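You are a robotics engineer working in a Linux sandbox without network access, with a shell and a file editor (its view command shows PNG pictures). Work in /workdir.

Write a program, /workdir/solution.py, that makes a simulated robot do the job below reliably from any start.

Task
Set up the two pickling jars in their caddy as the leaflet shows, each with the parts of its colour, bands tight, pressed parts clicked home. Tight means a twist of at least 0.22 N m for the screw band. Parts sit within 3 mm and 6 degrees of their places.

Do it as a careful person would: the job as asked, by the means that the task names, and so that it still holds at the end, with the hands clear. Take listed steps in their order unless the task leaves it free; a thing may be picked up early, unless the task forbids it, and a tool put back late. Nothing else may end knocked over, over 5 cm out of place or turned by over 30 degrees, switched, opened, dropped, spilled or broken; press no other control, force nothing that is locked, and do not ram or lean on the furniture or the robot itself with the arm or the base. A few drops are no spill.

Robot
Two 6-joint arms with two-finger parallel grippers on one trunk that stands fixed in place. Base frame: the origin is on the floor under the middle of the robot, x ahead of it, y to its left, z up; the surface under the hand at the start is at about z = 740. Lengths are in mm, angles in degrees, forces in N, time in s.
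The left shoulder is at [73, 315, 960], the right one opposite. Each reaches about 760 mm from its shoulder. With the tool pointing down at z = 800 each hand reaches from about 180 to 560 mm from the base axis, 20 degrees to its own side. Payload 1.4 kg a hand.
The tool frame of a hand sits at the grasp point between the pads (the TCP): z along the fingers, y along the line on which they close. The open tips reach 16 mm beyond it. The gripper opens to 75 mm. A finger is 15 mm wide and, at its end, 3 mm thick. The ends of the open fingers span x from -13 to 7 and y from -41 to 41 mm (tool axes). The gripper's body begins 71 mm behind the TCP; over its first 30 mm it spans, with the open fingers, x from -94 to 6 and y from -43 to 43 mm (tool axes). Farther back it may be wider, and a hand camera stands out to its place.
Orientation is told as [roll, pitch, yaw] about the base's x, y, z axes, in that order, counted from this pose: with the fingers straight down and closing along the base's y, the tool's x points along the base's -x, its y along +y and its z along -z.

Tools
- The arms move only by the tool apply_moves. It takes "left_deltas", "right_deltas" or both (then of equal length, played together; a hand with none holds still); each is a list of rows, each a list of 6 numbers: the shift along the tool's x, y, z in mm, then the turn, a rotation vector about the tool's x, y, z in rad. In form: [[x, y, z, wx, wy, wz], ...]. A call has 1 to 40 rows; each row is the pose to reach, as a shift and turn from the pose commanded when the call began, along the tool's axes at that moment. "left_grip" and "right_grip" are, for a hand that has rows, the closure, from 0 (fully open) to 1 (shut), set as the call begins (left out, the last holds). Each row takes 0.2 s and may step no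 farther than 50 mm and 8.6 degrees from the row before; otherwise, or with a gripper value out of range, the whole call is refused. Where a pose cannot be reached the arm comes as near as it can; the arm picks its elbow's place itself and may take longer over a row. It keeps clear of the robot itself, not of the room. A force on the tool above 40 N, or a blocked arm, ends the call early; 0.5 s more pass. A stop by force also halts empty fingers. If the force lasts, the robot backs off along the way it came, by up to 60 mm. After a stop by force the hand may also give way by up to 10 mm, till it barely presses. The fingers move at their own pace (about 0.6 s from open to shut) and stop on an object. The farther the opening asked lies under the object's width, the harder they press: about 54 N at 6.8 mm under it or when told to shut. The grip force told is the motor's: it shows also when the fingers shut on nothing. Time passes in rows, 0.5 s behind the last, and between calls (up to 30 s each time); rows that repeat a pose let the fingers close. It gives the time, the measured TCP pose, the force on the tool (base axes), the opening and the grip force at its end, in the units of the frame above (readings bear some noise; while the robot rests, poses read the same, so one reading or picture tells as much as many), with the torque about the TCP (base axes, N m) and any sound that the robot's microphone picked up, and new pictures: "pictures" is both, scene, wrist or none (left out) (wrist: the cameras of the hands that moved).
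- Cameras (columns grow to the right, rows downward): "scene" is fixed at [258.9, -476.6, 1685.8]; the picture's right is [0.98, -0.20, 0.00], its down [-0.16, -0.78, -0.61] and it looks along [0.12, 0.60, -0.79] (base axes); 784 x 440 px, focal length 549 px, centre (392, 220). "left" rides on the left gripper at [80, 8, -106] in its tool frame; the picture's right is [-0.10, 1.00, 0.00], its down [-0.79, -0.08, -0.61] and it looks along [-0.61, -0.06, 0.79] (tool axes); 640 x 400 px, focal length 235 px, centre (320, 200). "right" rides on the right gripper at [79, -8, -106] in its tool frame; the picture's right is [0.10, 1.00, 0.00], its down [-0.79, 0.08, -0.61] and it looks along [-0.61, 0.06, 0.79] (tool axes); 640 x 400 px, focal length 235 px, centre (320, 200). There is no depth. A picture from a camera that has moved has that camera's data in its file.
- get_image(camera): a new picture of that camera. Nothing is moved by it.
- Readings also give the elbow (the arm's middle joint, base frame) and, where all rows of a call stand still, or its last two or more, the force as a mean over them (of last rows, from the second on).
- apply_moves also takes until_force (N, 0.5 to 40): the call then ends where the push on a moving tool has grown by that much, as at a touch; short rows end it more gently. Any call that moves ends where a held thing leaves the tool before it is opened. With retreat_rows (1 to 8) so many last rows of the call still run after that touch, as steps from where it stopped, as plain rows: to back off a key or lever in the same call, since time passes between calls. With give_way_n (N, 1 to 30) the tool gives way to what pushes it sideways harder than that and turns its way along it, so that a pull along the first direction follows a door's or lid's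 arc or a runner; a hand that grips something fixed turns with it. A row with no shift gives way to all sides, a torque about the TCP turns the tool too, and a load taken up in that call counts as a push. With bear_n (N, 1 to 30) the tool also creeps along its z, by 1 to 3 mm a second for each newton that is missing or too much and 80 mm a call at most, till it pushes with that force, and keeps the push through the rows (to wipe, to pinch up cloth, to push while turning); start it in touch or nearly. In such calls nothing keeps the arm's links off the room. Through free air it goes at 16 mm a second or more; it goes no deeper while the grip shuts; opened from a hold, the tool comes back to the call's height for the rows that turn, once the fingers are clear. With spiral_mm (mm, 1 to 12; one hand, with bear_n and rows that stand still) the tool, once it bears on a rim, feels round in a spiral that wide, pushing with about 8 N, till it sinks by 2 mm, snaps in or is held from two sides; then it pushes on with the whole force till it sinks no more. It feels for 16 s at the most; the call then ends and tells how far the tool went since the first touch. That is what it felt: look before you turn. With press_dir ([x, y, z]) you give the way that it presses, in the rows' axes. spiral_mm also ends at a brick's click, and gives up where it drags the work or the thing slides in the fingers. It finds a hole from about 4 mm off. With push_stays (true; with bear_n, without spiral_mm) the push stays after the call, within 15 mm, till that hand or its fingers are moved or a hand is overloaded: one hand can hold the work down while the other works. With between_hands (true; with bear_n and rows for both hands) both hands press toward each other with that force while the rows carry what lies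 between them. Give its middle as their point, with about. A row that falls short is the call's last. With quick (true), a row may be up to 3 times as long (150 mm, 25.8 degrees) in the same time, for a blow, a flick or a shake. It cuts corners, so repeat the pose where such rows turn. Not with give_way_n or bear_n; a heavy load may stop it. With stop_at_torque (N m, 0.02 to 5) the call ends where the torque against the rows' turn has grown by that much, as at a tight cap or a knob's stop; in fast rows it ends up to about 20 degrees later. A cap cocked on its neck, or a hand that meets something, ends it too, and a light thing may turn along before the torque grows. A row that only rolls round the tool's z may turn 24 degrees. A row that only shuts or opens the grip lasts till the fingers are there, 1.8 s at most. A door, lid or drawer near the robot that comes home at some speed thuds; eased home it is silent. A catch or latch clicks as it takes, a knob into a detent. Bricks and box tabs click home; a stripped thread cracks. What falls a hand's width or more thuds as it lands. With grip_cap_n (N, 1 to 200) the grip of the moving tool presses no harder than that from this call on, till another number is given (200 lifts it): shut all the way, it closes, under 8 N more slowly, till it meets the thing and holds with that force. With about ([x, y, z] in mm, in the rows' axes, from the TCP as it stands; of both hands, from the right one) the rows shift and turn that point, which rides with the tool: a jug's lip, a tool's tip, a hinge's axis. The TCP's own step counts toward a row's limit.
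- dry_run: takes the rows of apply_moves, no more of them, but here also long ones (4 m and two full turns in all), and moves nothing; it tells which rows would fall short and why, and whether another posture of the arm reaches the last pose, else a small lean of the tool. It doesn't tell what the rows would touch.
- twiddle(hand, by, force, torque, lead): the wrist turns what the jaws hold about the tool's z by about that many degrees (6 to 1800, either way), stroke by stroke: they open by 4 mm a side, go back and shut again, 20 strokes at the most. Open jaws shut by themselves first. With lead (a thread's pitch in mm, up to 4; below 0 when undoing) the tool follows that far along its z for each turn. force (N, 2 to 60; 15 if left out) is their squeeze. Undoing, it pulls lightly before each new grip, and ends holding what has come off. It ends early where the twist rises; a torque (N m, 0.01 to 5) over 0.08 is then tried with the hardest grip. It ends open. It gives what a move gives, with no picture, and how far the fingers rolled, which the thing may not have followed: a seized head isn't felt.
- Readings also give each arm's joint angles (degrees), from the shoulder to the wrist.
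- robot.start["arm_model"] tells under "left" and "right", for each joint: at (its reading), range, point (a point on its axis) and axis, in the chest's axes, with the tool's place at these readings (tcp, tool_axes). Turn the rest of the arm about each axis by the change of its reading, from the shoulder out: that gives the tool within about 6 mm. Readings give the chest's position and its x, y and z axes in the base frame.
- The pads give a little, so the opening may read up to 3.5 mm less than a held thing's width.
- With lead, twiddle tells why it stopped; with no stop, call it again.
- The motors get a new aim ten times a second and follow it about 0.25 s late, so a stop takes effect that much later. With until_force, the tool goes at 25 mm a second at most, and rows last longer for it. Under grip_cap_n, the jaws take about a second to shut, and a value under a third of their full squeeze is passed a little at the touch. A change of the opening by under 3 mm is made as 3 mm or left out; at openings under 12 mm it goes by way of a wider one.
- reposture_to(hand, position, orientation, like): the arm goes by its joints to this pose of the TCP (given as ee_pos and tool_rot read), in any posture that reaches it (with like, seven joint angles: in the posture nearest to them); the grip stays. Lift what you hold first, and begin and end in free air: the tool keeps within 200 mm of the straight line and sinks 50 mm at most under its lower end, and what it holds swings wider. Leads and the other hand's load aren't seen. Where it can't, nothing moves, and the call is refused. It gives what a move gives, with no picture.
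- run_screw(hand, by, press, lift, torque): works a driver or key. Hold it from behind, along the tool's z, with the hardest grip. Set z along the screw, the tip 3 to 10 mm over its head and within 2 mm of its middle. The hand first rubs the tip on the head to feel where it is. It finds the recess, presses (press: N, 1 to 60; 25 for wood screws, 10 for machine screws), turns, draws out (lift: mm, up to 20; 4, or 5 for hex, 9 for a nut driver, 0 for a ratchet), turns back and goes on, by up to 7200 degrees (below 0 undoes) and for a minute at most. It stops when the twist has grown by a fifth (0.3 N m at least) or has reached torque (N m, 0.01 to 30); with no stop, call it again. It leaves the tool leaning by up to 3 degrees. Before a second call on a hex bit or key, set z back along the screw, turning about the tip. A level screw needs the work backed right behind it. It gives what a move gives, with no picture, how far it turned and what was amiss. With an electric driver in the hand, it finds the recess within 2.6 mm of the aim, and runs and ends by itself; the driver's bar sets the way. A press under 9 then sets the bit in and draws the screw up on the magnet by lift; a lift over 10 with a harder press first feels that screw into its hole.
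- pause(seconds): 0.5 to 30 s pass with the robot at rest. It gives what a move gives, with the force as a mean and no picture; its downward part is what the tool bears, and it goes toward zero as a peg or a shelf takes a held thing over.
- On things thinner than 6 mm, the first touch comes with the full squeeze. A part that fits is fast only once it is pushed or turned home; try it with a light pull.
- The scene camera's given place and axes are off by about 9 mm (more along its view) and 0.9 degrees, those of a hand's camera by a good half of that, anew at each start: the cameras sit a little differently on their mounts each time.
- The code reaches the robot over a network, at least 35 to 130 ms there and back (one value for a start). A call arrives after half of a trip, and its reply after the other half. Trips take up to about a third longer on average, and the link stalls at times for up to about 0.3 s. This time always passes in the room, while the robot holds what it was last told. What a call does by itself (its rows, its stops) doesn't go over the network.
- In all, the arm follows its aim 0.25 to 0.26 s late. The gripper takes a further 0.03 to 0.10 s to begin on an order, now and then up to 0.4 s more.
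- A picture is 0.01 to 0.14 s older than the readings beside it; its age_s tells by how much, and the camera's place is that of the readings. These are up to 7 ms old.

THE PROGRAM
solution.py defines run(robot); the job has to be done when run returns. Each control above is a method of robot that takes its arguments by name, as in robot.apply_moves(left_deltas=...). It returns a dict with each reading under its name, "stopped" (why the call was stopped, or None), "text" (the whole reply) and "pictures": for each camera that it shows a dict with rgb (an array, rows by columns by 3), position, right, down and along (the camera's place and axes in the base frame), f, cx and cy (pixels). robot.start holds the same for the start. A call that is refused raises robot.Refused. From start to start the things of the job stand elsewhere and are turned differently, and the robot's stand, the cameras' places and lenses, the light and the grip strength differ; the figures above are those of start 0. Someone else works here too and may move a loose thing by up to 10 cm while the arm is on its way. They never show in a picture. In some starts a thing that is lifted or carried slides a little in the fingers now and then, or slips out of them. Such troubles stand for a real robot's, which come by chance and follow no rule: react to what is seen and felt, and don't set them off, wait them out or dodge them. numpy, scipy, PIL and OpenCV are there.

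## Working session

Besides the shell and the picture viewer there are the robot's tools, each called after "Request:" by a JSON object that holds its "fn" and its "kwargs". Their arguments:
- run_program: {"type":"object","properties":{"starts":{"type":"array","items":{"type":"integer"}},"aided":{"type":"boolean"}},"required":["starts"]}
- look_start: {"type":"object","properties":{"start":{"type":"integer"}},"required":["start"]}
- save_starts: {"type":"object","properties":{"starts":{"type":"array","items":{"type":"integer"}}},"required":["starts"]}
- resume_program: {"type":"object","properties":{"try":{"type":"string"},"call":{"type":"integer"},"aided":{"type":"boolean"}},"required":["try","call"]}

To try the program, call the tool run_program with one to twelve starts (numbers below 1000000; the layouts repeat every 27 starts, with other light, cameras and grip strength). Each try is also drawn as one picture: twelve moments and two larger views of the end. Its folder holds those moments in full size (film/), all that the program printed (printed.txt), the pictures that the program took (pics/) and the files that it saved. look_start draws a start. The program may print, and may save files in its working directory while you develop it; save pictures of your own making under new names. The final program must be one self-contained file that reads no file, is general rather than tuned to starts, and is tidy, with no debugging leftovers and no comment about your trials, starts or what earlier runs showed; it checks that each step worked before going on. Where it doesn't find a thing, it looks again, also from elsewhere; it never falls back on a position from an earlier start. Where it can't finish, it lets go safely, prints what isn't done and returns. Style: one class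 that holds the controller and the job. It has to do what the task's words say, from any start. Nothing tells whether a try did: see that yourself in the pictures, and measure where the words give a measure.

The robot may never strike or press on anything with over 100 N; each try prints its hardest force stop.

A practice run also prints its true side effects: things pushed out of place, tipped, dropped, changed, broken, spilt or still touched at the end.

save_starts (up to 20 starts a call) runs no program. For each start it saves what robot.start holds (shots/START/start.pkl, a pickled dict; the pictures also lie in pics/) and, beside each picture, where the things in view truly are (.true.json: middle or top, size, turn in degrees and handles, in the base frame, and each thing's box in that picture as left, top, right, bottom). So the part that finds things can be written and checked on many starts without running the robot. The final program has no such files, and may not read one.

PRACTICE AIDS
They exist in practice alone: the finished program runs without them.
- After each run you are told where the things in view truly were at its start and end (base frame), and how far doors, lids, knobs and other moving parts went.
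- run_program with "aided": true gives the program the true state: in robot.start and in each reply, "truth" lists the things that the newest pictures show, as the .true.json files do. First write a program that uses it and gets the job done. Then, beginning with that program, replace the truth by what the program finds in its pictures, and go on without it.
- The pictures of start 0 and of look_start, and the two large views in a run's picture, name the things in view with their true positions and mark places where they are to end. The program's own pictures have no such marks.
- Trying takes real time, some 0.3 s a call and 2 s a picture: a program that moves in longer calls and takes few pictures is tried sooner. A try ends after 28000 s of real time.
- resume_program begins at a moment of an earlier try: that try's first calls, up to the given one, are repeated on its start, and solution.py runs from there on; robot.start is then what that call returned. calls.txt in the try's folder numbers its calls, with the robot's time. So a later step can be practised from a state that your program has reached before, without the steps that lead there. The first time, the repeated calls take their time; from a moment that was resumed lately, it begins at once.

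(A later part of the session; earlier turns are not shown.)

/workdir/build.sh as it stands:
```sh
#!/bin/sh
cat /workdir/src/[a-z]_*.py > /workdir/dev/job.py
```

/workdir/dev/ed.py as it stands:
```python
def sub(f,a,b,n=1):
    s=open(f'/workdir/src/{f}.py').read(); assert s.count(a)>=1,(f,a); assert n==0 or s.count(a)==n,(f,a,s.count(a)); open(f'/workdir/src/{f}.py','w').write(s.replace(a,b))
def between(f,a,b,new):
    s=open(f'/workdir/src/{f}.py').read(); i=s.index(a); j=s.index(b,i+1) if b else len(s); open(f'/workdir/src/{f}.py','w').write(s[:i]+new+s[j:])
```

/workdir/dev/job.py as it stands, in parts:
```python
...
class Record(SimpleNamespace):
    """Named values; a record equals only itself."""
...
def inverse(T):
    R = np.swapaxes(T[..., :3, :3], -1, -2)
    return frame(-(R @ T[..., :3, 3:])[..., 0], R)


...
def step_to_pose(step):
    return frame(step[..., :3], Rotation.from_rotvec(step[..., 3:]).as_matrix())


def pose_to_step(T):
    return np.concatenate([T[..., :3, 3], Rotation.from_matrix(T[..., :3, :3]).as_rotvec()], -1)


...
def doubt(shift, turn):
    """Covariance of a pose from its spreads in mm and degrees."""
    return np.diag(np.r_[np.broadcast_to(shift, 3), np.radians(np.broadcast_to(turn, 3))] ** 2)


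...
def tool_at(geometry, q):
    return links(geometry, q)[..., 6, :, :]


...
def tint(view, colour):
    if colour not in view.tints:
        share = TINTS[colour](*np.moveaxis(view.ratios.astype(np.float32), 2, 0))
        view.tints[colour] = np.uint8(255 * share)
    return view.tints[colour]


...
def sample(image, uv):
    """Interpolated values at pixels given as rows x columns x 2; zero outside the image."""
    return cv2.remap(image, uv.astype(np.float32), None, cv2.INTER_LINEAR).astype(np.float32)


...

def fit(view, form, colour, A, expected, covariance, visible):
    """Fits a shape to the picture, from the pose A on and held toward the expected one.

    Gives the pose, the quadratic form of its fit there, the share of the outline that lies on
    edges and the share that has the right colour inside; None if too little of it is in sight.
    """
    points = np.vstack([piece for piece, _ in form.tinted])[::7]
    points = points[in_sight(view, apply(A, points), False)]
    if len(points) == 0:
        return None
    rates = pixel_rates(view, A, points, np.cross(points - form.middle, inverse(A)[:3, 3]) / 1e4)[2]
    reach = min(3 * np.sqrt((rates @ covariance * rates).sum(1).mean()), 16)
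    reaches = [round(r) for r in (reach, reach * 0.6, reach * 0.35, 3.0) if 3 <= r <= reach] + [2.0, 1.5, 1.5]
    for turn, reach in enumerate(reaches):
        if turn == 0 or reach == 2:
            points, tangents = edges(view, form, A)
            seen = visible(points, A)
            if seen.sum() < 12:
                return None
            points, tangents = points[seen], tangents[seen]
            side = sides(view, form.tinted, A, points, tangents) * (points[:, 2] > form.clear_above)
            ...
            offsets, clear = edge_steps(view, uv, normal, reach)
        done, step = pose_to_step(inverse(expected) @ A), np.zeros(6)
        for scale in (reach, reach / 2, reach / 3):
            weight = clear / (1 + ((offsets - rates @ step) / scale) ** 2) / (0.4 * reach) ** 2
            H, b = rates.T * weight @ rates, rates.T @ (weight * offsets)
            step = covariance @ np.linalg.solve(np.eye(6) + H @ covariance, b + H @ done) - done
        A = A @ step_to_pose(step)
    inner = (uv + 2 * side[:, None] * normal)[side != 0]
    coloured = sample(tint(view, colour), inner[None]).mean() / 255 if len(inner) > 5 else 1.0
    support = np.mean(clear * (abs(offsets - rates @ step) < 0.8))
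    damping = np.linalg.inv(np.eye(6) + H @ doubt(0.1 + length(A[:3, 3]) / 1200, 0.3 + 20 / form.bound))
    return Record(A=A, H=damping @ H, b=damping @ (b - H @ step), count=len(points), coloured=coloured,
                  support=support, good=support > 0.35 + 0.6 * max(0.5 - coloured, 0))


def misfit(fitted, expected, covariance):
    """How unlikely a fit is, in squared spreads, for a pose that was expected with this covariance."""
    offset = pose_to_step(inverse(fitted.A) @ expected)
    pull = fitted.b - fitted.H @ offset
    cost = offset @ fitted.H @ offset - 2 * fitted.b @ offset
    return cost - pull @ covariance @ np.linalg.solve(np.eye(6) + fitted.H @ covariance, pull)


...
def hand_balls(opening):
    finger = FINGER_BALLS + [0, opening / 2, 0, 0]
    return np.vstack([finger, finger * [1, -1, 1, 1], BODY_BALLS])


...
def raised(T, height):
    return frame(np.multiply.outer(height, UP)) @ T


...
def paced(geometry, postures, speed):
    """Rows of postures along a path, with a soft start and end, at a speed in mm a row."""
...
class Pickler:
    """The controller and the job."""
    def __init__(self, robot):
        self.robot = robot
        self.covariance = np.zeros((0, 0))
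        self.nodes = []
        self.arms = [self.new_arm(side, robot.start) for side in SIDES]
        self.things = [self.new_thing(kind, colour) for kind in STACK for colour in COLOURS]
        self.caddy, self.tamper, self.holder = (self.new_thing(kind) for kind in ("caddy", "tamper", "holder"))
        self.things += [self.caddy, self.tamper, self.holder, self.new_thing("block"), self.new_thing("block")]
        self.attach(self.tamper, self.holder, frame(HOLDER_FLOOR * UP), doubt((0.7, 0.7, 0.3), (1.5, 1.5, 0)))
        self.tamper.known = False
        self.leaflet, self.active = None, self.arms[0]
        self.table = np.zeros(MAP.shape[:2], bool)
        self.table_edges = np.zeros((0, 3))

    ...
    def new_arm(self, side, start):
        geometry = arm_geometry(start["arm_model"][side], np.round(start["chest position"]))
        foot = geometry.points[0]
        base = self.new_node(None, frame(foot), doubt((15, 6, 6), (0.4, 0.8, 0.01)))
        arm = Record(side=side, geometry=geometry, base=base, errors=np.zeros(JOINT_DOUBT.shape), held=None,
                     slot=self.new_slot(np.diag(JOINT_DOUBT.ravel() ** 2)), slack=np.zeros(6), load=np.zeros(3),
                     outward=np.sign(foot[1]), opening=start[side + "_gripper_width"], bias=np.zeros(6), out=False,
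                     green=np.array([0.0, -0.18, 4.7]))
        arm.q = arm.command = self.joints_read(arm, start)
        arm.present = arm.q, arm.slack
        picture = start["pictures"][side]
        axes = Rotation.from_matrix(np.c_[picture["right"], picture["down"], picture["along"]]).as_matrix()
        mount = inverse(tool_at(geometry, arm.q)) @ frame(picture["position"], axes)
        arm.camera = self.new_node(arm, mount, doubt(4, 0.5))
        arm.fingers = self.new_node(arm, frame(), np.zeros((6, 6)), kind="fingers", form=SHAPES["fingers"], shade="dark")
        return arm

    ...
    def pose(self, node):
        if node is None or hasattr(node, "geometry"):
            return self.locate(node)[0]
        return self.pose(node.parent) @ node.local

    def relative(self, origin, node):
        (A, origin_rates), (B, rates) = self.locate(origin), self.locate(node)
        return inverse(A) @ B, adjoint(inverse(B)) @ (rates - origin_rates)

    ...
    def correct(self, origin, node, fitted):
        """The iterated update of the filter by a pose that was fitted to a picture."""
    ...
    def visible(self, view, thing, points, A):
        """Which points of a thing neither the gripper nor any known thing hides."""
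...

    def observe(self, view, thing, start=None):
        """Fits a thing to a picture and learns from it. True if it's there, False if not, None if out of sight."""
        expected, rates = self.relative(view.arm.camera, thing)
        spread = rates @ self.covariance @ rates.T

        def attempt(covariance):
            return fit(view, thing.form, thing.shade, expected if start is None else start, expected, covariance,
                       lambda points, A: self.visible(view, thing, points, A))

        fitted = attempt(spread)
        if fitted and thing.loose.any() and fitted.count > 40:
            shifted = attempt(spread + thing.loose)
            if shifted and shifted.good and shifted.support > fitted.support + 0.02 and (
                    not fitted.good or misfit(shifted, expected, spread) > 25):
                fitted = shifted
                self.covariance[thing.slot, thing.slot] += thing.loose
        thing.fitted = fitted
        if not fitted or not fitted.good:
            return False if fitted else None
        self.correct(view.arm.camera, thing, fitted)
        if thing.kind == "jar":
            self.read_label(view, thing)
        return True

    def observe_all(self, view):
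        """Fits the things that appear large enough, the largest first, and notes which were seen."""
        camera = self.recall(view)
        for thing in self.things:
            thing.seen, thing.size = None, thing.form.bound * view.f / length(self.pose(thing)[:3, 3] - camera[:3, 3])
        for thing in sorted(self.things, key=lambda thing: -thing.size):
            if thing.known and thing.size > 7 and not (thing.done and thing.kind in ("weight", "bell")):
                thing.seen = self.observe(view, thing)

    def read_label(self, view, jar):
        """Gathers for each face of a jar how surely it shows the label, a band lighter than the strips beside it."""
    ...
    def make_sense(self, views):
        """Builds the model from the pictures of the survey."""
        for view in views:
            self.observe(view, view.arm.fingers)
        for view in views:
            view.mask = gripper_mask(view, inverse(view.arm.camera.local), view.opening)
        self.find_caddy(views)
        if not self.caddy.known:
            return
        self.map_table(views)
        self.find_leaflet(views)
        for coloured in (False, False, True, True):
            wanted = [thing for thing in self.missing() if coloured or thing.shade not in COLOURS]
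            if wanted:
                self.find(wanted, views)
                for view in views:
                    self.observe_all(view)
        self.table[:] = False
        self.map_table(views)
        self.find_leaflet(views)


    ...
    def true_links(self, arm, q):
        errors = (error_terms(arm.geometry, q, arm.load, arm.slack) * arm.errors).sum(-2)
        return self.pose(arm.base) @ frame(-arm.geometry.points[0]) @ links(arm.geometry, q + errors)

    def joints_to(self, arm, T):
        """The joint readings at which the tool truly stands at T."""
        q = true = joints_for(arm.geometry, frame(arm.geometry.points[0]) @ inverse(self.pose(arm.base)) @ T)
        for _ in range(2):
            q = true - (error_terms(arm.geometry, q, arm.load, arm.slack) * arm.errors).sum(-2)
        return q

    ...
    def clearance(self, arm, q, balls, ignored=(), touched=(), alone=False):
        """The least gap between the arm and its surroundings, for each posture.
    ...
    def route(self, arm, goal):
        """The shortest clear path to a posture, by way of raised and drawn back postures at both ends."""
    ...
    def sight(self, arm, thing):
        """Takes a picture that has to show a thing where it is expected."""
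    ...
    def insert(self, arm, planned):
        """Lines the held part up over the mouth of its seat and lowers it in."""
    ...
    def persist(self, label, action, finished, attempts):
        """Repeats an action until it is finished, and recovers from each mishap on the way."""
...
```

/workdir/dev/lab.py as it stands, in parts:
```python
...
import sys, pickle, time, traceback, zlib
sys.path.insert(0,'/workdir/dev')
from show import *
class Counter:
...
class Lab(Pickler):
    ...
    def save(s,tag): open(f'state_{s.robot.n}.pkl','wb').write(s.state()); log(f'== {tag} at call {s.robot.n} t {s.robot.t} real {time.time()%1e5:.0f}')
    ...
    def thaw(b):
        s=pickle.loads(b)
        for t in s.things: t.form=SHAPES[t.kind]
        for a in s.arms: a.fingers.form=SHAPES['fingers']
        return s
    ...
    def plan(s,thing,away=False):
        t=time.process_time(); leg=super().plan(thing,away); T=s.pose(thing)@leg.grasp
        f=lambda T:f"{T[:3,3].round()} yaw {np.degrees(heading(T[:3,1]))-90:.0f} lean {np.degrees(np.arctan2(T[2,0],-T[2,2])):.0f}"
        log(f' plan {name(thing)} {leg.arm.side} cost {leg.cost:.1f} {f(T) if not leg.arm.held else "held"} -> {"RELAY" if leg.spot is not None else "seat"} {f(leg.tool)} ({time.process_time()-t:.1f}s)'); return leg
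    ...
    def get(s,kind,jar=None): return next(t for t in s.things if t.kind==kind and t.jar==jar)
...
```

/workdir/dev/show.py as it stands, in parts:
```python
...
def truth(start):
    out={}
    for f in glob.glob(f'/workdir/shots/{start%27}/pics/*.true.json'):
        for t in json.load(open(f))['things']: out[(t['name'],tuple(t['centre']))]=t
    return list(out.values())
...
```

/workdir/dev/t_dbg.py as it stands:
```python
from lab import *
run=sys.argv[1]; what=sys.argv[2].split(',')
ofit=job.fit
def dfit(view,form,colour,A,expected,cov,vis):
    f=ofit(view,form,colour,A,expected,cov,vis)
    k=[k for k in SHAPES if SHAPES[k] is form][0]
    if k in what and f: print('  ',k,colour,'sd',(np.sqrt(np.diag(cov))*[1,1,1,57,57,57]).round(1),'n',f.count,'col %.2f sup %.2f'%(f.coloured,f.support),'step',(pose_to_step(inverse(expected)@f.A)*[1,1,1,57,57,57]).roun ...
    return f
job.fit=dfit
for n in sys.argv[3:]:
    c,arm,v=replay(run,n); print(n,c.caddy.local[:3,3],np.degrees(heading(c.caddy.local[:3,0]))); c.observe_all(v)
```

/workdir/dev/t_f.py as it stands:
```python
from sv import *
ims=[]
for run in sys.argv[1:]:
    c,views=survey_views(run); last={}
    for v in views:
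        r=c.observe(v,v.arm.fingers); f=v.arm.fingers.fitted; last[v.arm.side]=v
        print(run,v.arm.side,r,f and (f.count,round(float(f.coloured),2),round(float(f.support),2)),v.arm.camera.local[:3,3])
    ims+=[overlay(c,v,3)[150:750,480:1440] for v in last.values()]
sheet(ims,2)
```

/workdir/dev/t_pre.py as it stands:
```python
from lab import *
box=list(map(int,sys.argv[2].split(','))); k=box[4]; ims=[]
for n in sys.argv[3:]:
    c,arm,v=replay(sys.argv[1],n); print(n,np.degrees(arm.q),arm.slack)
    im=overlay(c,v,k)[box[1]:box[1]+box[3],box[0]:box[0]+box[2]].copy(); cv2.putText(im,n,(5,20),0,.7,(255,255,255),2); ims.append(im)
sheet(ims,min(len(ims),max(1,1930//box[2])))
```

View /workdir/runs/024_start3/film.png

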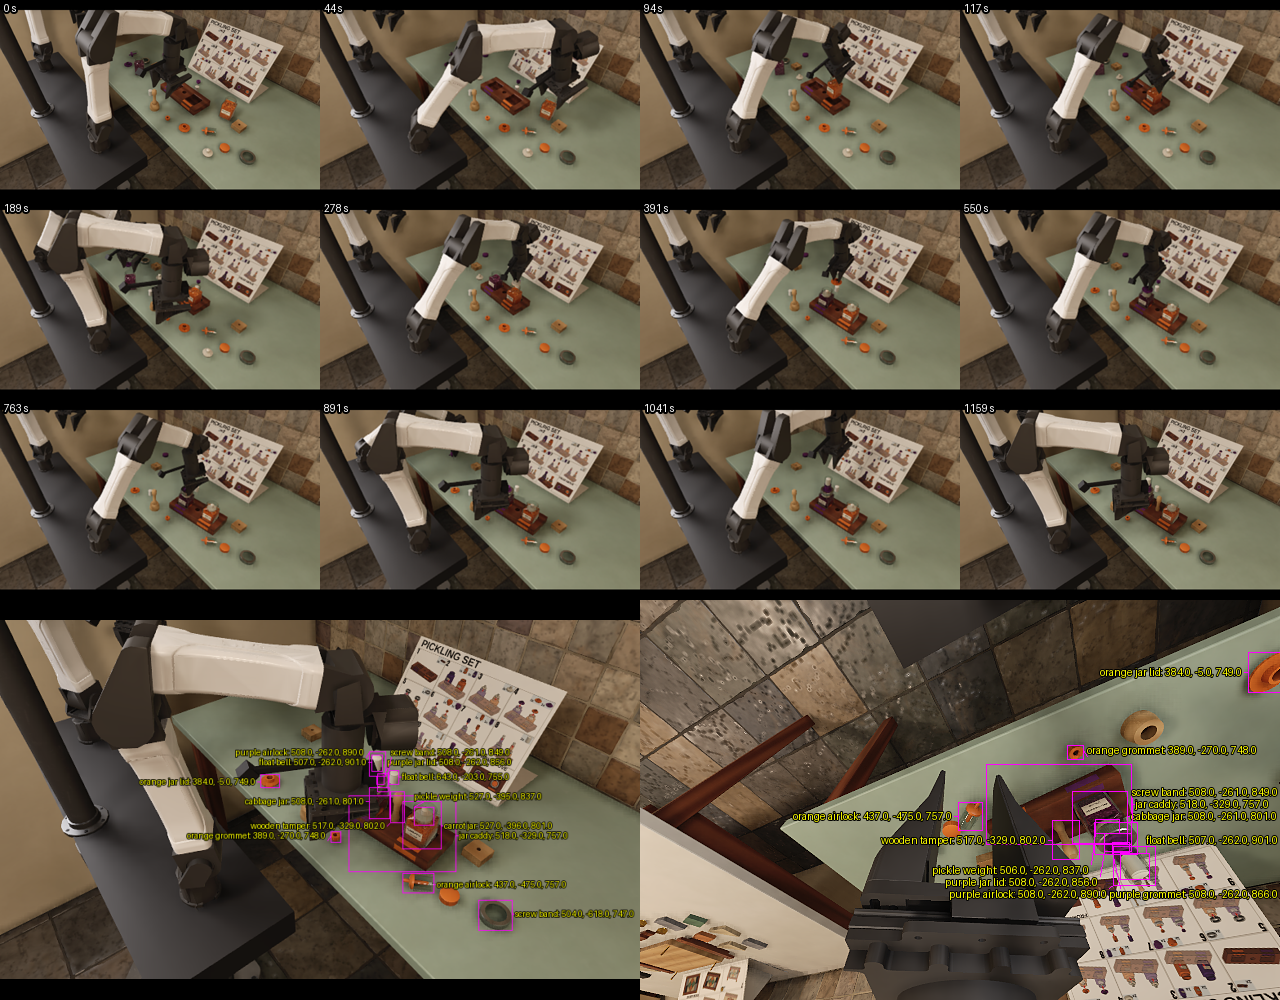

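```bash
cd /workdir; sed -n '200,209p' runs/024_start3/calls.txt | cut -c1-260; sed -n '76,90p' runs/024_start3/log.txt | cut -c1-200; cat > dev/t_dbg2.py <<'E'
from lab import *
c=Lab.thaw(open('/workdir/runs/024_start3/state_204.pkl','rb').read()); t=c.get('lid','orange'); leg=Pickler.plan(c,t); arm=leg.arm
print('now',c.pose(arm)[:3,3],c.pose(c.get('jar','purple'))[:3,3]); arm.opening=39.8
r=c.route(arm,c.joints_to(arm,raised(c.pose(t)@leg.grasp,35)))
q=paced(arm.geometry,[arm.q,*r],40)
for x in q: print(c.true_links(arm,x)[6,:3,3].round(),c.clearance(arm,x,hand_balls(40)).round(1))
print([(t['name'],t['centre'],t['yaw']) for t in truth(3) if 'airlock' in t['name']], c.pose(c.get('airlock','orange'))[:3,3])
E
python dev/t_dbg2.py;  python dev/t_pre.py 024_start3 0,0,960,600,1 204 207 214 > /dev/null
```

```text
200 338.4 s get_image
201 339.8 s apply_moves
202 340.9 s apply_moves
203 342.3 s apply_moves
204 342.4 s get_image
205 348.6 s apply_moves
206 353.7 s apply_moves
207 353.8 s get_image
208 354.6 s get_image
209 356.8 s apply_moves
 plan p.weight right cost 0.3 held -> seat [ 549. -129.  853.] yaw 30 lean -25 (0.0s)
   look 177: p.weight(137,0.83,0.59) off [ 2.2 -2.5 39.3] tilt 0.7
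   look 182: p.jar(175,0.80,0.76) p.weight(136,0.82,0.61) off [ 1.8  0.1 32.5] tilt 0.2
   look 187: p.jar(175,0.77,0.77) p.weight(136,0.82,0.61) off [ 0.3 -0.9 28.9] tilt 0.3
   look 192: p.jar(177,0.81,0.75) p.weight(136,0.82,0.58) off [ 0.2 -0.  31.6] tilt 0.3
  bear [193-195] 3 off [ 0.5 -0.3 18.9] tilt 0.1 F [1.5 0.6 0.7] Mz -0.01 w 12.9
  bear [196-198] 3 off [ 0.2 -0.5  6.5] tilt 0.4 F [-0.5  0.5 -0.6] Mz 0.02 w 12.9
   look 200: p.jar(199,0.57,0.69) p.weight(136,0.72,0.68) off [-0.1 -0.5  0.1] tilt 0.3
  insert [175-200] off [-0.1 -0.5  0.1] tilt 0.3 F [ 1.4  0.8 -0.6] Mz 0.04 w 13.0
   look 204: p.jar(187,0.51,0.73) p.weight(135,0.91,0.65)
  leave [200-204]  F [-0.2  0.2 -1.7] Mz -0.01 w 23.9
== p.weight at call 204 t 342.3 real 71231
 DONE p.weight [ 0.1 -0.9  0.3] tilt 0.2 
== o.lid at call 204 t 342.3 real 71231
 plan o.lid right cost 1.5 [ 413. -352.  766.] yaw -0 lean -15 -> seat [ 552. -260.  873.] yaw 15 lean -15 (0.1s)
now [ 546.47 -128.89  867.08] [ 553.2  -125.91  750.62]
[ 545. -130.  867.] -1.8
[ 540. -131.  868.] -1.2
[ 534. -133.  868.] -0.5
[ 528. -135.  869.] 3.1
[ 521. -138.  869.] 5.5
[ 514. -140.  869.] 8.9
[ 507. -143.  869.] 14.2
[ 499. -145.  869.] 20.7
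[ 492. -148.  869.] 27.8
[ 484. -151.  868.] 35.4
[ 476. -154.  868.] 41.8
[ 471. -165.  864.] 48.6
[ 470. -188.  856.] 50.6
[ 468. -211.  849.] 41.3
[ 464. -234.  841.] 37.6
[ 459. -255.  834.] 40.1
[ 452. -276.  827.] 48.8
[ 444. -297.  820.] 56.0
[ 435. -316.  814.] 41.4
[ 424. -334.  807.] 32.7
[ 417. -346.  803.] 28.8
[ 413. -352.  801.] 28.1
[('purple airlock', [571.0, 300.0, 756.0], 170.0)] [ 461.05 -412.28  756.41]
```

```bash
cd /workdir
cat > /tmp/e1.py <<'E'
import sys; sys.path.insert(0,'/workdir/dev')
from ed import *
sub('c_vision','''def fit(view, form, colour, A, expected, covariance, visible):
    """Fits a shape to the picture, from the pose A on and held toward the expected one.

    Gives the pose, the quadratic form of its fit there, the share of the outline that lies on
    edges and the share that has the right colour inside; None if too little of it is in sight.
    """''','''def fit(view, form, colour, A, expected, covariance, visible, coarse=True):
    """Fits a shape to the picture, from the pose A on and held toward the expected one.

    A coarse fit goes by the colour first, and is left out where the nearest edges would do as well.
    Gives the pose, the quadratic form of its fit there, the share of the outline that lies on
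    edges and the share that has the right colour inside; None if too little of it is in sight.
    """''')
sub('c_vision','''    reach = min(3 * np.sqrt((rates @ covariance * rates).sum(1).mean()), 16)
''','''    reach = min(3 * np.sqrt((rates @ covariance * rates).sum(1).mean()), 16) * coarse
    if coarse and reach < 3:
        return None
''')
sub('c_vision','''    coloured = sample(tint(view, colour), inner[None]).mean() / 255 if len(inner) > 5 else 1.0
''','''    coloured, bare = (sample(tint(view, c), inner[None]).mean() / 255 for c in (colour, "table")) if len(inner) > 5 else (1, 0)
''')
sub('c_vision','''    return Record(A=A, H=damping @ H, b=damping @ (b - H @ step), count=len(points), coloured=coloured,
                  support=support, good=support > 0.35 + 0.6 * max(0.5 - coloured, 0))''','''    return Record(A=A, H=damping @ H, b=damping @ (b - H @ step), count=len(points), coloured=coloured,
                  support=support, merit=support - 0.35 - 0.6 * max(0.5 - max(coloured, 0.35 * (1 - bare)), 0))''')
between('e_model','    def observe(self','    def observe_all','''    def observe(self, view, thing, start=None, thorough=False):
        """Fits a thing to a picture and learns from it. True if it's there, False if not, None if out of sight."""
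        expected, rates = self.relative(view.arm.camera, thing)
        spread, loose = rates @ self.covariance @ rates.T, thing.loose * (4 if thorough else 1)
        start = expected if start is None else start
        trials = [(start, spread, False), (start, spread, True)] + [(start, spread + loose, True)] * bool(loose.any())
        if thorough:
            steps = self.chance.multivariate_normal(np.zeros(6), spread + loose, 16, check_valid="ignore")
            trials += [(A, spread + loose, True) for A in start @ step_to_pose(steps)]
        best = None
        for A, covariance, coarse in trials:
            fitted = fit(view, thing.form, thing.shade, A, expected, covariance,
                         lambda points, A: self.visible(view, thing, points, A), coarse)
            if fitted and (not best or fitted.merit > best.merit + 0.03 and (fitted.count > 40 or covariance is spread)):
                best = fitted
            if best and best.merit > 0.45 + 0.1 * thorough:
                break
        thing.fitted = best
        if not best or best.merit < (0.4 if thing.kind == "fingers" else 0):
            return False if best else None
        if misfit(best, expected, spread) > 25:
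            self.covariance[thing.slot, thing.slot] += loose
        self.correct(view.arm.camera, thing, best)
        if thing.kind == "jar":
            self.read_label(view, thing)
        return True

''')
sub('e_model','''        self.nodes = []
''','''        self.nodes, self.chance = [], np.random.default_rng(0)
''')
sub('e_model','''            self.observe(view, view.arm.fingers)
        for view in views:
            view.mask''','''            self.observe(view, view.arm.fingers, thorough=True)
        for view in views:
            view.mask''')
E
python /tmp/e1.py; ./build.sh
sed -i 's/        for a in s.arms: a.fingers.form=SHAPES\[.fingers.\]/&\n        if not hasattr(s,"chance"): s.chance=np.random.default_rng(0)/' dev/lab.py
python dev/t_f.py 024_start7 | tail -9; python dev/t_dbg.py 024_start19 caddy 307 2>&1 | tail -3; cat dev/t_survey.py
```

```text
024_start7 left True (132, 0.82, 0.98) [  83.75   11.92 -110.16]
024_start7 right False (148, 0.6, 0.52) [  79.76   -7.38 -106.32]
024_start7 right False (140, 0.23, 0.31) [  79.76   -7.38 -106.32]
024_start7 right True (134, 0.86, 0.93) [  81.51  -19.18 -106.73]
024_start7 right True (132, 0.81, 0.95) [  81.4   -19.22 -106.62]
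024_start7 right True (132, 0.93, 0.98) [  81.35  -19.14 -106.57]
024_start7 right True (132, 0.85, 0.99) [  81.3   -19.25 -106.58]
024_start7 left True (132, 0.96, 0.95) [  83.76   11.96 -110.16]
024_start7 left True (132, 0.84, 1.0) [  83.73   12.14 -110.2 ]
    fitted = fit(view, thing.form, thing.shade, A, expected, covariance,
                 lambda points, A: self.visible(view, thing, points, A), coarse)
TypeError: dfit() takes 7 positional arguments but 8 were given
import sys,pickle,time
from show import *
def load(s,run='010'):
    G,L=pickle.load(open(f'/workdir/runs/{run}_start{s}/log.pkl','rb'))
    c=Pickler(Record(start=L[0][2])); V=[]
    for t,h,r in L[1:]:
        arm=c.arms[SIDES.index(h)]; q=c.joints_read(arm,r); c.assume(arm,q,np.clip(arm.slack+(q-arm.q)/np.radians(.2),-1,1))
        if t=='view': V.append(c.new_view(arm,r['pictures'][h]))
    return c,V
if __name__=='__main__':
  for s in map(int,sys.argv[1:]):
    t0=time.time(); c,V=load(s); c.make_sense(V); print(s,f'{time.time()-t0:.1f}s missing',[(t.kind,t.jar) for t in c.things if not t.known],'table',c.table_edges[:,2],'leaf',c.leaflet[:2,3],np.degrees(heading(c.leaflet[:3,0])).round())
    compare(c,truth(s))
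  ims=[]
  for v in V[1::2]: c.observe_all(v); ims.append(overlay(c,v)[200:])
  sheet([cv2.resize(i,None,fx=.78,fy=.78,interpolation=cv2.INTER_AREA) for i in ims],2)
```

```bash
cd /workdir; cat > /tmp/e2.py <<'E'
import sys; sys.path.insert(0,'/workdir/dev')
from ed import *
sub('e_model','mount, doubt(4, 0.5)','mount, doubt(5, 0.5)')
E
python /tmp/e2.py; ./build.sh
cat > solution.py <<'E'
import sys; sys.path.insert(0,'/workdir/dev')
from lab import *
def run(robot):
    c=Lab(Counter(robot)); c.persist("survey", c.survey, lambda: c.caddy.known, 3); c.save('survey')
    if abs(robot.start['right_ee_pos'][0]-298.2)<1:
        arm=c.active; print(np.degrees(arm.geometry.limits).round(), robot.start['arm_model']['right']['range'])
        for e in (-60,-64,-68,-70,-72,-74):
            q=np.radians([0,50,e,-30,0,0]); rows=[pose_to_step(inverse(tool_at(arm.geometry,arm.command))@tool_at(arm.geometry,q)).tolist()]
            print(e,robot.dry_run(**{arm.side+'_deltas':rows})['text'][:200])
E
```

```text
(no output)
```

Request:
{"fn": "run_program", "kwargs": {"starts": [0,1,2,3,4,5,6,7,8]}}

```text
start 0: the program ran to its end; ended at 72 s after 34 calls; force stops 0; side effects: none; picture: runs/025_start0/film.png
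truly, at the start (base frame, mm): jar caddy middle [471.0, 171.0, 757.0], turned -91.0 degrees; cabbage jar middle [686.0, 474.0, 791.0], turned -69.0 degrees; pickle weight middle [525.0, 356.0, 754.0], turned -32.0 degrees; purple jar lid middle [357.0, 602.0, 749.0], turned 151.0 degrees; float bell middle [546.0, 430.0, 755.0], turned -39.0 degrees; carrot jar middle [558.0, -9.0, 791.0], turned 159.0 degrees; pickle weight middle [303.0, -118.0, 754.0], turned 119.0 degrees; orange jar lid middle [443.0, -283.0, 749.0], turned -164.0 degrees; float bell middle [315.0, 64.0, 755.0], turned -138.0 degrees; wooden tamper middle [274.0, 202.0, 803.0], turned -104.0 degrees; screw band middle [314.0, 306.0, 747.0], turned -11.0 degrees; purple grommet middle [594.0, 525.0, 748.0], turned 140.0 degrees; purple airlock middle [579.0, 216.0, 756.0], turned -100.0 degrees; purple dust cap middle [304.0, 416.0, 747.0], turned -21.0 degrees; screw band middle [443.0, -15.0, 747.0], turned 176.0 degrees; orange grommet middle [345.0, 233.0, 748.0], turned 28.0 degrees
truly, at the end (base frame, mm): jar caddy middle [471.0, 171.0, 757.0], turned -91.0 degrees; cabbage jar middle [686.0, 474.0, 791.0], turned -69.0 degrees; pickle weight middle [525.0, 356.0, 754.0], turned -32.0 degrees; purple jar lid middle [357.0, 602.0, 749.0], turned 151.0 degrees; float bell middle [546.0, 430.0, 755.0], turned -39.0 degrees; carrot jar middle [558.0, -9.0, 791.0], turned 159.0 degrees; pickle weight middle [303.0, -118.0, 754.0], turned 119.0 degrees; orange jar lid middle [443.0, -283.0, 749.0], turned -164.0 degrees; float bell middle [315.0, 64.0, 755.0], turned -138.0 degrees; wooden tamper middle [274.0, 202.0, 803.0], turned -104.0 degrees; screw band middle [314.0, 306.0,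 747.0], turned -11.0 degrees; purple grommet middle [594.0, 525.0, 748.0], turned 140.0 degrees; purple airlock middle [579.0, 216.0, 756.0], turned -100.0 degrees; purple dust cap middle [304.0, 416.0, 747.0], turned -21.0 degrees; screw band middle [443.0, -15.0, 747.0], turned 176.0 degrees; orange grommet middle [345.0, 233.0, 748.0], turned 28.0 degrees
[[-173.  148.]
 [ -88.  118.]
 [ -64.   85.]
 [-165.   -2.]
 [ -88.   88.]
 [-118.  118.]] [[-148.0, 173.0], [-88.0, 118.0], [0.0, 0.0], [2.0, 175.0], [-88.0, 88.0], [2.0, 178.0], [-118.0, 118.0]]
-60 every row is in reach
-64 every row is in reach
-68 every row is in reach
-70 every row is in reach
-72 every row is in reach
-74 every row is in reach

start 1: the program ran to its end; ended at 59 s after 28 calls; force stops 0; side effects: none; picture: runs/025_start1/film.png
truly, at the start (base frame, mm): jar caddy middle [489.0, -55.0, 757.0], turned -91.0 degrees; cabbage jar middle [516.0, 129.0, 791.0], turned -62.0 degrees; pickle weight middle [460.0, 234.0, 754.0], turned -146.0 degrees; purple jar lid middle [489.0, 443.0, 749.0], turned 54.0 degrees; float bell middle [475.0, 293.0, 755.0], turned 176.0 degrees; carrot jar middle [610.0, 31.0, 791.0], turned -142.0 degrees; pickle weight middle [577.0, -259.0, 754.0], turned 134.0 degrees; orange jar lid middle [338.0, -234.0, 749.0], turned -21.0 degrees; float bell middle [459.0, -345.0, 755.0], turned -65.0 degrees; wooden tamper middle [332.0, -117.0, 803.0], turned -62.0 degrees; screw band middle [302.0, 265.0, 747.0], turned 84.0 degrees; purple grommet middle [358.0, 141.0, 748.0], turned 173.0 degrees; purple airlock middle [676.0, 209.0, 756.0], turned -32.0 degrees; purple dust cap middle [462.0, 352.0, 747.0], turned -103.0 degrees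; screw band middle [345.0, -34.0, 747.0], turned 78.0 degrees; orange grommet middle [638.0, -360.0, 748.0], turned 116.0 degrees
truly, at the end (base frame, mm): jar caddy middle [489.0, -55.0, 757.0], turned -91.0 degrees; cabbage jar middle [516.0, 129.0, 791.0], turned -62.0 degrees; pickle weight middle [460.0, 234.0, 754.0], turned -146.0 degrees; purple jar lid middle [489.0, 443.0, 749.0], turned 54.0 degrees; float bell middle [475.0, 293.0, 755.0], turned 176.0 degrees; carrot jar middle [610.0, 31.0, 791.0], turned -142.0 degrees; pickle weight middle [577.0, -259.0, 754.0], turned 134.0 degrees; orange jar lid middle [338.0, -234.0, 749.0], turned -21.0 degrees; float bell middle [459.0, -345.0, 755.0], turned -65.0 degrees; wooden tamper middle [332.0, -117.0, 803.0], turned -62.0 degrees; purple airlock middle [676.0, 209.0, 756.0], turned -32.0 degrees; purple dust cap middle [462.0, 352.0, 747.0], turned -103.0 degrees; screw band middle [345.0, -34.0, 747.0], turned 78.0 degrees; orange grommet middle [638.0, -360.0, 748.0], turned 116.0 degrees; orange airlock middle [452.0, -463.0, 756.0], turned 125.0 degrees; orange dust cap middle [392.0, -344.0, 747.0], turned 46.0 degrees

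start 2: the program ran to its end; ended at 58 s after 28 calls; force stops 0; side effects: none; picture: runs/025_start2/film.png
truly, at the start (base frame, mm): jar caddy middle [463.0, 207.0, 757.0], turned -99.0 degrees; cabbage jar middle [421.0, 447.0, 791.0], turned -80.0 degrees; pickle weight middle [362.0, 2.0, 754.0], turned -130.0 degrees; purple jar lid middle [412.0, 571.0, 749.0], turned -94.0 degrees; float bell middle [351.0, 300.0, 755.0], turned -178.0 degrees; carrot jar middle [415.0, -209.0, 791.0], turned -11.0 degrees; pickle weight middle [484.0, -35.0, 754.0], turned 10.0 degrees; orange jar lid middle [283.0, -63.0, 749.0], turned 29.0 degrees; float bell middle [319.0, -166.0, 755.0], turned -76.0 degrees; wooden tamper middle [277.0, 221.0, 803.0], turned -127.0 degrees; screw band middle [291.0, 461.0, 747.0], turned -133.0 degrees; purple grommet middle [292.0, 587.0, 748.0], turned -18.0 degrees; purple airlock middle [516.0, 410.0, 756.0], turned 39.0 degrees; purple dust cap middle [645.0, 543.0, 747.0], turned -110.0 degrees; screw band middle [371.0, -98.0, 747.0], turned 5.0 degrees; orange grommet middle [545.0, -22.0, 748.0], turned 89.0 degrees
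truly, at the end (base frame, mm): jar caddy middle [463.0, 207.0, 757.0], turned -99.0 degrees; cabbage jar middle [421.0, 447.0, 791.0], turned -80.0 degrees; pickle weight middle [362.0, 2.0, 754.0], turned -130.0 degrees; purple jar lid middle [412.0, 571.0, 749.0], turned -94.0 degrees; float bell middle [351.0, 300.0, 755.0], turned -178.0 degrees; carrot jar middle [415.0, -209.0, 791.0], turned -11.0 degrees; pickle weight middle [484.0, -35.0, 754.0], turned 10.0 degrees; orange jar lid middle [283.0, -63.0, 749.0], turned 29.0 degrees; float bell middle [319.0, -166.0, 755.0], turned -76.0 degrees; wooden tamper middle [277.0, 221.0, 803.0], turned -127.0 degrees; screw band middle [291.0, 461.0, 747.0], turned -133.0 degrees; purple grommet middle [292.0, 587.0, 748.0], turned -18.0 degrees; purple airlock middle [516.0, 410.0, 756.0], turned 39.0 degrees; purple dust cap middle [645.0, 543.0, 747.0], turned -110.0 degrees; screw band middle [371.0, -98.0, 747.0], turned 5.0 degrees; orange grommet middle [545.0, -22.0, 748.0], turned 89.0 degrees

start 3: the program ran to its end; ended at 59 s after 28 calls; force stops 0; side effects: none; picture: runs/025_start3/film.png
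truly, at the start (base frame, mm): jar caddy middle [555.0, -200.0, 757.0], turned -90.0 degrees; cabbage jar middle [496.0, 116.0, 791.0], turned 149.0 degrees; pickle weight middle [557.0, 5.0, 754.0], turned 159.0 degrees; purple jar lid middle [488.0, 230.0, 749.0], turned -119.0 degrees; float bell middle [432.0, -79.0, 755.0], turned -91.0 degrees; carrot jar middle [620.0, -420.0, 791.0], turned -74.0 degrees; pickle weight middle [398.0, -507.0, 754.0], turned -116.0 degrees; orange jar lid middle [413.0, -356.0, 749.0], turned -177.0 degrees; float bell middle [643.0, -203.0, 755.0], turned -13.0 degrees; wooden tamper middle [389.0, -171.0, 803.0], turned -106.0 degrees; screw band middle [591.0, 196.0, 747.0], turned 9.0 degrees; purple grommet middle [696.0, -164.0, 748.0], turned 91.0 degrees; purple airlock middle [571.0, 300.0, 756.0], turned 170.0 degrees; purple dust cap middle [738.0, 175.0, 747.0], turned -50.0 degrees; screw band middle [504.0, -618.0, 747.0], turned 43.0 degrees; orange grommet middle [389.0, -270.0, 748.0], turned -15.0 degrees
truly, at the end (base frame, mm): jar caddy middle [555.0, -200.0, 757.0], turned -90.0 degrees; cabbage jar middle [496.0, 116.0, 791.0], turned 149.0 degrees; pickle weight middle [557.0, 5.0, 754.0], turned 159.0 degrees; purple jar lid middle [488.0, 230.0, 749.0], turned -119.0 degrees; float bell middle [432.0, -79.0, 755.0], turned -91.0 degrees; carrot jar middle [620.0, -420.0, 791.0], turned -74.0 degrees; pickle weight middle [398.0, -507.0, 754.0], turned -116.0 degrees; orange jar lid middle [413.0, -356.0, 749.0], turned -177.0 degrees; float bell middle [643.0, -203.0, 755.0], turned -13.0 degrees; wooden tamper middle [389.0, -171.0, 803.0], turned -106.0 degrees; screw band middle [591.0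, 196.0, 747.0], turned 9.0 degrees; purple grommet middle [696.0, -164.0, 748.0], turned 91.0 degrees; purple airlock middle [571.0, 300.0, 756.0], turned 170.0 degrees; purple dust cap middle [738.0, 175.0, 747.0], turned -50.0 degrees; screw band middle [504.0, -618.0, 747.0], turned 43.0 degrees; orange grommet middle [389.0, -270.0, 748.0], turned -15.0 degrees

start 4: the program ran to its end; ended at 65 s after 28 calls; force stops 0; side effects: none; picture: runs/025_start4/film.png
truly, at the start (base frame, mm): jar caddy middle [453.0, 7.0, 757.0], turned -83.0 degrees; cabbage jar middle [355.0, 259.0, 791.0], turned 149.0 degrees; pickle weight middle [321.0, -4.0, 754.0], turned 94.0 degrees; purple jar lid middle [553.0, 196.0, 749.0], turned -24.0 degrees; float bell middle [299.0, 186.0, 755.0], turned -77.0 degrees; carrot jar middle [376.0, -298.0, 791.0], turned -129.0 degrees; pickle weight middle [266.0, -205.0, 754.0], turned 3.0 degrees; orange jar lid middle [326.0, 116.0, 749.0], turned 11.0 degrees; float bell middle [577.0, -394.0, 755.0], turned -55.0 degrees; wooden tamper middle [312.0, -113.0, 803.0], turned -87.0 degrees; screw band middle [406.0, 391.0, 747.0], turned -64.0 degrees; purple grommet middle [351.0, 49.0, 748.0], turned -143.0 degrees; purple airlock middle [491.0, 396.0, 756.0], turned -114.0 degrees; purple dust cap middle [259.0, 262.0, 747.0], turned 136.0 degrees; screw band middle [271.0, -400.0, 747.0], turned -84.0 degrees; orange grommet middle [357.0, -174.0, 748.0], turned -166.0 degrees
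truly, at the end (base frame, mm): jar caddy middle [453.0, 7.0, 757.0], turned -83.0 degrees; cabbage jar middle [355.0, 259.0, 791.0], turned 149.0 degrees; pickle weight middle [321.0, -4.0, 754.0], turned 94.0 degrees; purple jar lid middle [553.0, 196.0, 749.0], turned -24.0 degrees; carrot jar middle [376.0, -298.0, 791.0], turned -129.0 degrees; pickle weight middle [266.0, -205.0, 754.0], turned 3.0 degrees; float bell middle [577.0, -394.0, 755.0], turned -55.0 degrees; wooden tamper middle [312.0, -113.0, 803.0], turned -87.0 degrees; screw band middle [406.0, 391.0, 747.0], turned -64.0 degrees; purple airlock middle [491.0, 396.0, 756.0], turned -114.0 degrees; screw band middle [271.0, -400.0, 747.0], turned -84.0 degrees; orange grommet middle [357.0, -174.0, 748.0], turned -166.0 degrees; orange airlock middle [477.0, -215.0, 756.0], turned 85.0 degrees; orange dust cap middle [353.0, -441.0, 747.0], turned 138.0 degrees; airlock rest middle [505.0, 300.0, 751.0], turned -90.0 degrees; airlock rest middle [505.0, -300.0, 751.0], turned -90.0 degrees

start 5: the program ran to its end; ended at 65 s after 28 calls; force stops 0; side effects: none; picture: runs/025_start5/film.png
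truly, at the start (base frame, mm): jar caddy middle [444.0, -77.0, 757.0], turned -95.0 degrees; cabbage jar middle [558.0, 114.0, 791.0], turned 3.0 degrees; pickle weight middle [296.0, 192.0, 754.0], turned 143.0 degrees; purple jar lid middle [414.0, 118.0, 749.0], turned 88.0 degrees; float bell middle [258.0, 339.0, 755.0], turned -44.0 degrees; carrot jar middle [311.0, -285.0, 791.0], turned -4.0 degrees; pickle weight middle [554.0, 30.0, 754.0], turned -107.0 degrees; orange jar lid middle [639.0, -397.0, 749.0], turned 123.0 degrees; float bell middle [388.0, -430.0, 755.0], turned -29.0 degrees; wooden tamper middle [290.0, -123.0, 803.0], turned -82.0 degrees; screw band middle [660.0, 235.0, 747.0], turned 97.0 degrees; purple grommet middle [256.0, 266.0, 748.0], turned -81.0 degrees; purple airlock middle [424.0, 231.0, 756.0], turned 75.0 degrees; purple dust cap middle [343.0, 285.0, 747.0], turned -61.0 degrees; screw band middle [443.0, -280.0, 747.0], turned -93.0 degrees; orange grommet middle [443.0, -347.0, 748.0], turned -46.0 degrees
truly, at the end (base frame, mm): jar caddy middle [444.0, -77.0, 757.0], turned -95.0 degrees; cabbage jar middle [558.0, 114.0, 791.0], turned 3.0 degrees; pickle weight middle [296.0, 192.0, 754.0], turned 143.0 degrees; carrot jar middle [311.0, -285.0, 791.0], turned -4.0 degrees; pickle weight middle [554.0, 30.0, 754.0], turned -107.0 degrees; orange jar lid middle [639.0, -397.0, 749.0], turned 123.0 degrees; float bell middle [388.0, -430.0, 755.0], turned -29.0 degrees; wooden tamper middle [290.0, -123.0, 803.0], turned -82.0 degrees; screw band middle [660.0, 235.0, 747.0], turned 97.0 degrees; purple airlock middle [424.0, 231.0, 756.0], turned 75.0 degrees; purple dust cap middle [343.0, 285.0, 747.0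], turned -61.0 degrees; screw band middle [443.0, -280.0, 747.0], turned -93.0 degrees; orange grommet middle [443.0, -347.0, 748.0], turned -46.0 degrees; orange airlock middle [579.0, -75.0, 756.0], turned 115.0 degrees; orange dust cap middle [305.0, -192.0, 747.0], turned -73.0 degrees; airlock rest middle [505.0, -350.0, 751.0], turned -90.0 degrees

start 6: the program ran to its end; ended at 63 s after 28 calls; force stops 0; side effects: none; picture: runs/025_start6/film.png
truly, at the start (base frame, mm): jar caddy middle [552.0, -206.0, 757.0], turned 118.0 degrees; cabbage jar middle [608.0, 4.0, 791.0], turned 102.0 degrees; pickle weight middle [446.0, -27.0, 754.0], turned -85.0 degrees; purple jar lid middle [371.0, 17.0, 749.0], turned 172.0 degrees; float bell middle [329.0, 98.0, 755.0], turned -151.0 degrees; carrot jar middle [468.0, -406.0, 791.0], turned 73.0 degrees; pickle weight middle [371.0, -126.0, 754.0], turned 157.0 degrees; orange jar lid middle [375.0, -502.0, 749.0], turned 160.0 degrees; float bell middle [290.0, -360.0, 755.0], turned 150.0 degrees; wooden tamper middle [355.0, -199.0, 803.0], turned -90.0 degrees; screw band middle [650.0, 99.0, 747.0], turned -8.0 degrees; purple grommet middle [362.0, 195.0, 748.0], turned 53.0 degrees; purple airlock middle [456.0, 115.0, 756.0], turned 161.0 degrees; purple dust cap middle [526.0, 206.0, 747.0], turned 111.0 degrees; screw band middle [360.0, -333.0, 747.0], turned -169.0 degrees; orange grommet middle [344.0, -408.0, 748.0], turned 100.0 degrees
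truly, at the end (base frame, mm): jar caddy middle [552.0, -206.0, 757.0], turned 118.0 degrees; cabbage jar middle [608.0, 4.0, 791.0], turned 102.0 degrees; pickle weight middle [446.0, -27.0, 754.0], turned -85.0 degrees; purple jar lid middle [371.0, 17.0, 749.0], turned 172.0 degrees; carrot jar middle [468.0, -406.0, 791.0], turned 73.0 degrees; pickle weight middle [371.0, -126.0, 754.0], turned 157.0 degrees; orange jar lid middle [375.0, -502.0, 749.0], turned 160.0 degrees; float bell middle [290.0, -360.0, 755.0], turned 150.0 degrees; wooden tamper middle [355.0, -199.0, 803.0], turned -90.0 degrees; screw band middle [650.0, 99.0, 747.0], turned -8.0 degrees; purple grommet middle [362.0, 195.0, 748.0], turned 53.0 degrees; purple airlock middle [456.0, 115.0, 756.0], turned 161.0 degrees; purple dust cap middle [526.0, 206.0, 747.0], turned 111.0 degrees; screw band middle [360.0, -333.0, 747.0], turned -169.0 degrees; orange grommet middle [344.0, -408.0, 748.0], turned 100.0 degrees; orange airlock middle [481.0, -563.0, 756.0], turned -100.0 degrees

start 7: the program ran to its end; ended at 61 s after 28 calls; force stops 0; side effects: none; picture: runs/025_start7/film.png
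truly, at the start (base frame, mm): jar caddy middle [435.0, -173.0, 757.0], turned 92.0 degrees; cabbage jar middle [572.0, 184.0, 791.0], turned -51.0 degrees; pickle weight middle [582.0, -59.0, 754.0], turned -40.0 degrees; purple jar lid middle [673.0, 79.0, 749.0], turned -39.0 degrees; float bell middle [315.0, 113.0, 755.0], turned -176.0 degrees; carrot jar middle [570.0, -408.0, 791.0], turned -179.0 degrees; pickle weight middle [386.0, 7.0, 754.0], turned -12.0 degrees; orange jar lid middle [419.0, -374.0, 749.0], turned -178.0 degrees; float bell middle [504.0, -368.0, 755.0], turned -173.0 degrees; wooden tamper middle [320.0, -331.0, 803.0], turned -67.0 degrees; screw band middle [271.0, -208.0, 747.0], turned -110.0 degrees; purple grommet middle [516.0, 28.0, 748.0], turned 13.0 degrees; purple airlock middle [573.0, -306.0, 756.0], turned -162.0 degrees; purple dust cap middle [315.0, -86.0, 747.0], turned -144.0 degrees; screw band middle [437.0, -590.0, 747.0], turned -130.0 degrees; orange grommet middle [260.0, -346.0, 748.0], turned 75.0 degrees
truly, at the end (base frame, mm): jar caddy middle [435.0, -173.0, 757.0], turned 92.0 degrees; cabbage jar middle [572.0, 184.0, 791.0], turned -51.0 degrees; pickle weight middle [582.0, -59.0, 754.0], turned -40.0 degrees; purple jar lid middle [673.0, 79.0, 749.0], turned -39.0 degrees; float bell middle [315.0, 113.0, 755.0], turned -176.0 degrees; carrot jar middle [570.0, -408.0, 791.0], turned -179.0 degrees; pickle weight middle [386.0, 7.0, 754.0], turned -12.0 degrees; orange jar lid middle [419.0, -374.0, 749.0], turned -178.0 degrees; float bell middle [504.0, -368.0, 755.0], turned -173.0 degrees; wooden tamper middle [320.0, -331.0, 803.0], turned -67.0 degrees; screw band middle [271.0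, -208.0, 747.0], turned -110.0 degrees; purple grommet middle [516.0, 28.0, 748.0], turned 13.0 degrees; purple airlock middle [573.0, -306.0, 756.0], turned -162.0 degrees; purple dust cap middle [315.0, -86.0, 747.0], turned -144.0 degrees; screw band middle [437.0, -590.0, 747.0], turned -130.0 degrees; orange grommet middle [260.0, -346.0, 748.0], turned 75.0 degrees

start 8: the program ran to its end; ended at 57 s after 28 calls; force stops 0; side effects: none; picture: runs/025_start8/film.png
truly, at the start (base frame, mm): jar caddy middle [497.0, 253.0, 757.0], turned -89.0 degrees; cabbage jar middle [399.0, 551.0, 791.0], turned -13.0 degrees; pickle weight middle [327.0, 55.0, 754.0], turned -13.0 degrees; purple jar lid middle [395.0, 294.0, 749.0], turned -99.0 degrees; float bell middle [422.0, 432.0, 755.0], turned -59.0 degrees; carrot jar middle [624.0, 220.0, 791.0], turned -15.0 degrees; pickle weight middle [399.0, -37.0, 754.0], turned -51.0 degrees; orange jar lid middle [345.0, -144.0, 749.0], turned 103.0 degrees; float bell middle [631.0, 105.0, 755.0], turned 127.0 degrees; wooden tamper middle [336.0, 209.0, 803.0], turned -67.0 degrees; screw band middle [673.0, 569.0, 747.0], turned -65.0 degrees; purple grommet middle [378.0, 444.0, 748.0], turned -72.0 degrees; purple airlock middle [509.0, 438.0, 756.0], turned 77.0 degrees; purple dust cap middle [362.0, 646.0, 747.0], turned 134.0 degrees; screw band middle [451.0, 46.0, 747.0], turned -144.0 degrees; orange grommet middle [683.0, -55.0, 748.0], turned -75.0 degrees
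truly, at the end (base frame, mm): jar caddy middle [497.0, 253.0, 757.0], turned -89.0 degrees; cabbage jar middle [399.0, 551.0, 791.0], turned -13.0 degrees; pickle weight middle [327.0, 55.0, 754.0], turned -13.0 degrees; purple jar lid middle [395.0, 294.0, 749.0], turned -99.0 degrees; float bell middle [422.0, 432.0, 755.0], turned -59.0 degrees; carrot jar middle [624.0, 220.0, 791.0], turned -15.0 degrees; pickle weight middle [399.0, -37.0, 754.0], turned -51.0 degrees; orange jar lid middle [345.0, -144.0, 749.0], turned 103.0 degrees; float bell middle [631.0, 105.0, 755.0], turned 127.0 degrees; wooden tamper middle [336.0, 209.0, 803.0], turned -67.0 degrees; screw band middle [673.0, 569.0, 747.0], turned -65.0 degrees; purple grommet middle [378.0, 444.0, 748.0], turned -72.0 degrees; purple airlock middle [509.0, 438.0, 756.0], turned 77.0 degrees; purple dust cap middle [362.0, 646.0, 747.0], turned 134.0 degrees; screw band middle [451.0, 46.0, 747.0], turned -144.0 degrees; orange grommet middle [683.0, -55.0, 748.0], turned -75.0 degrees
```

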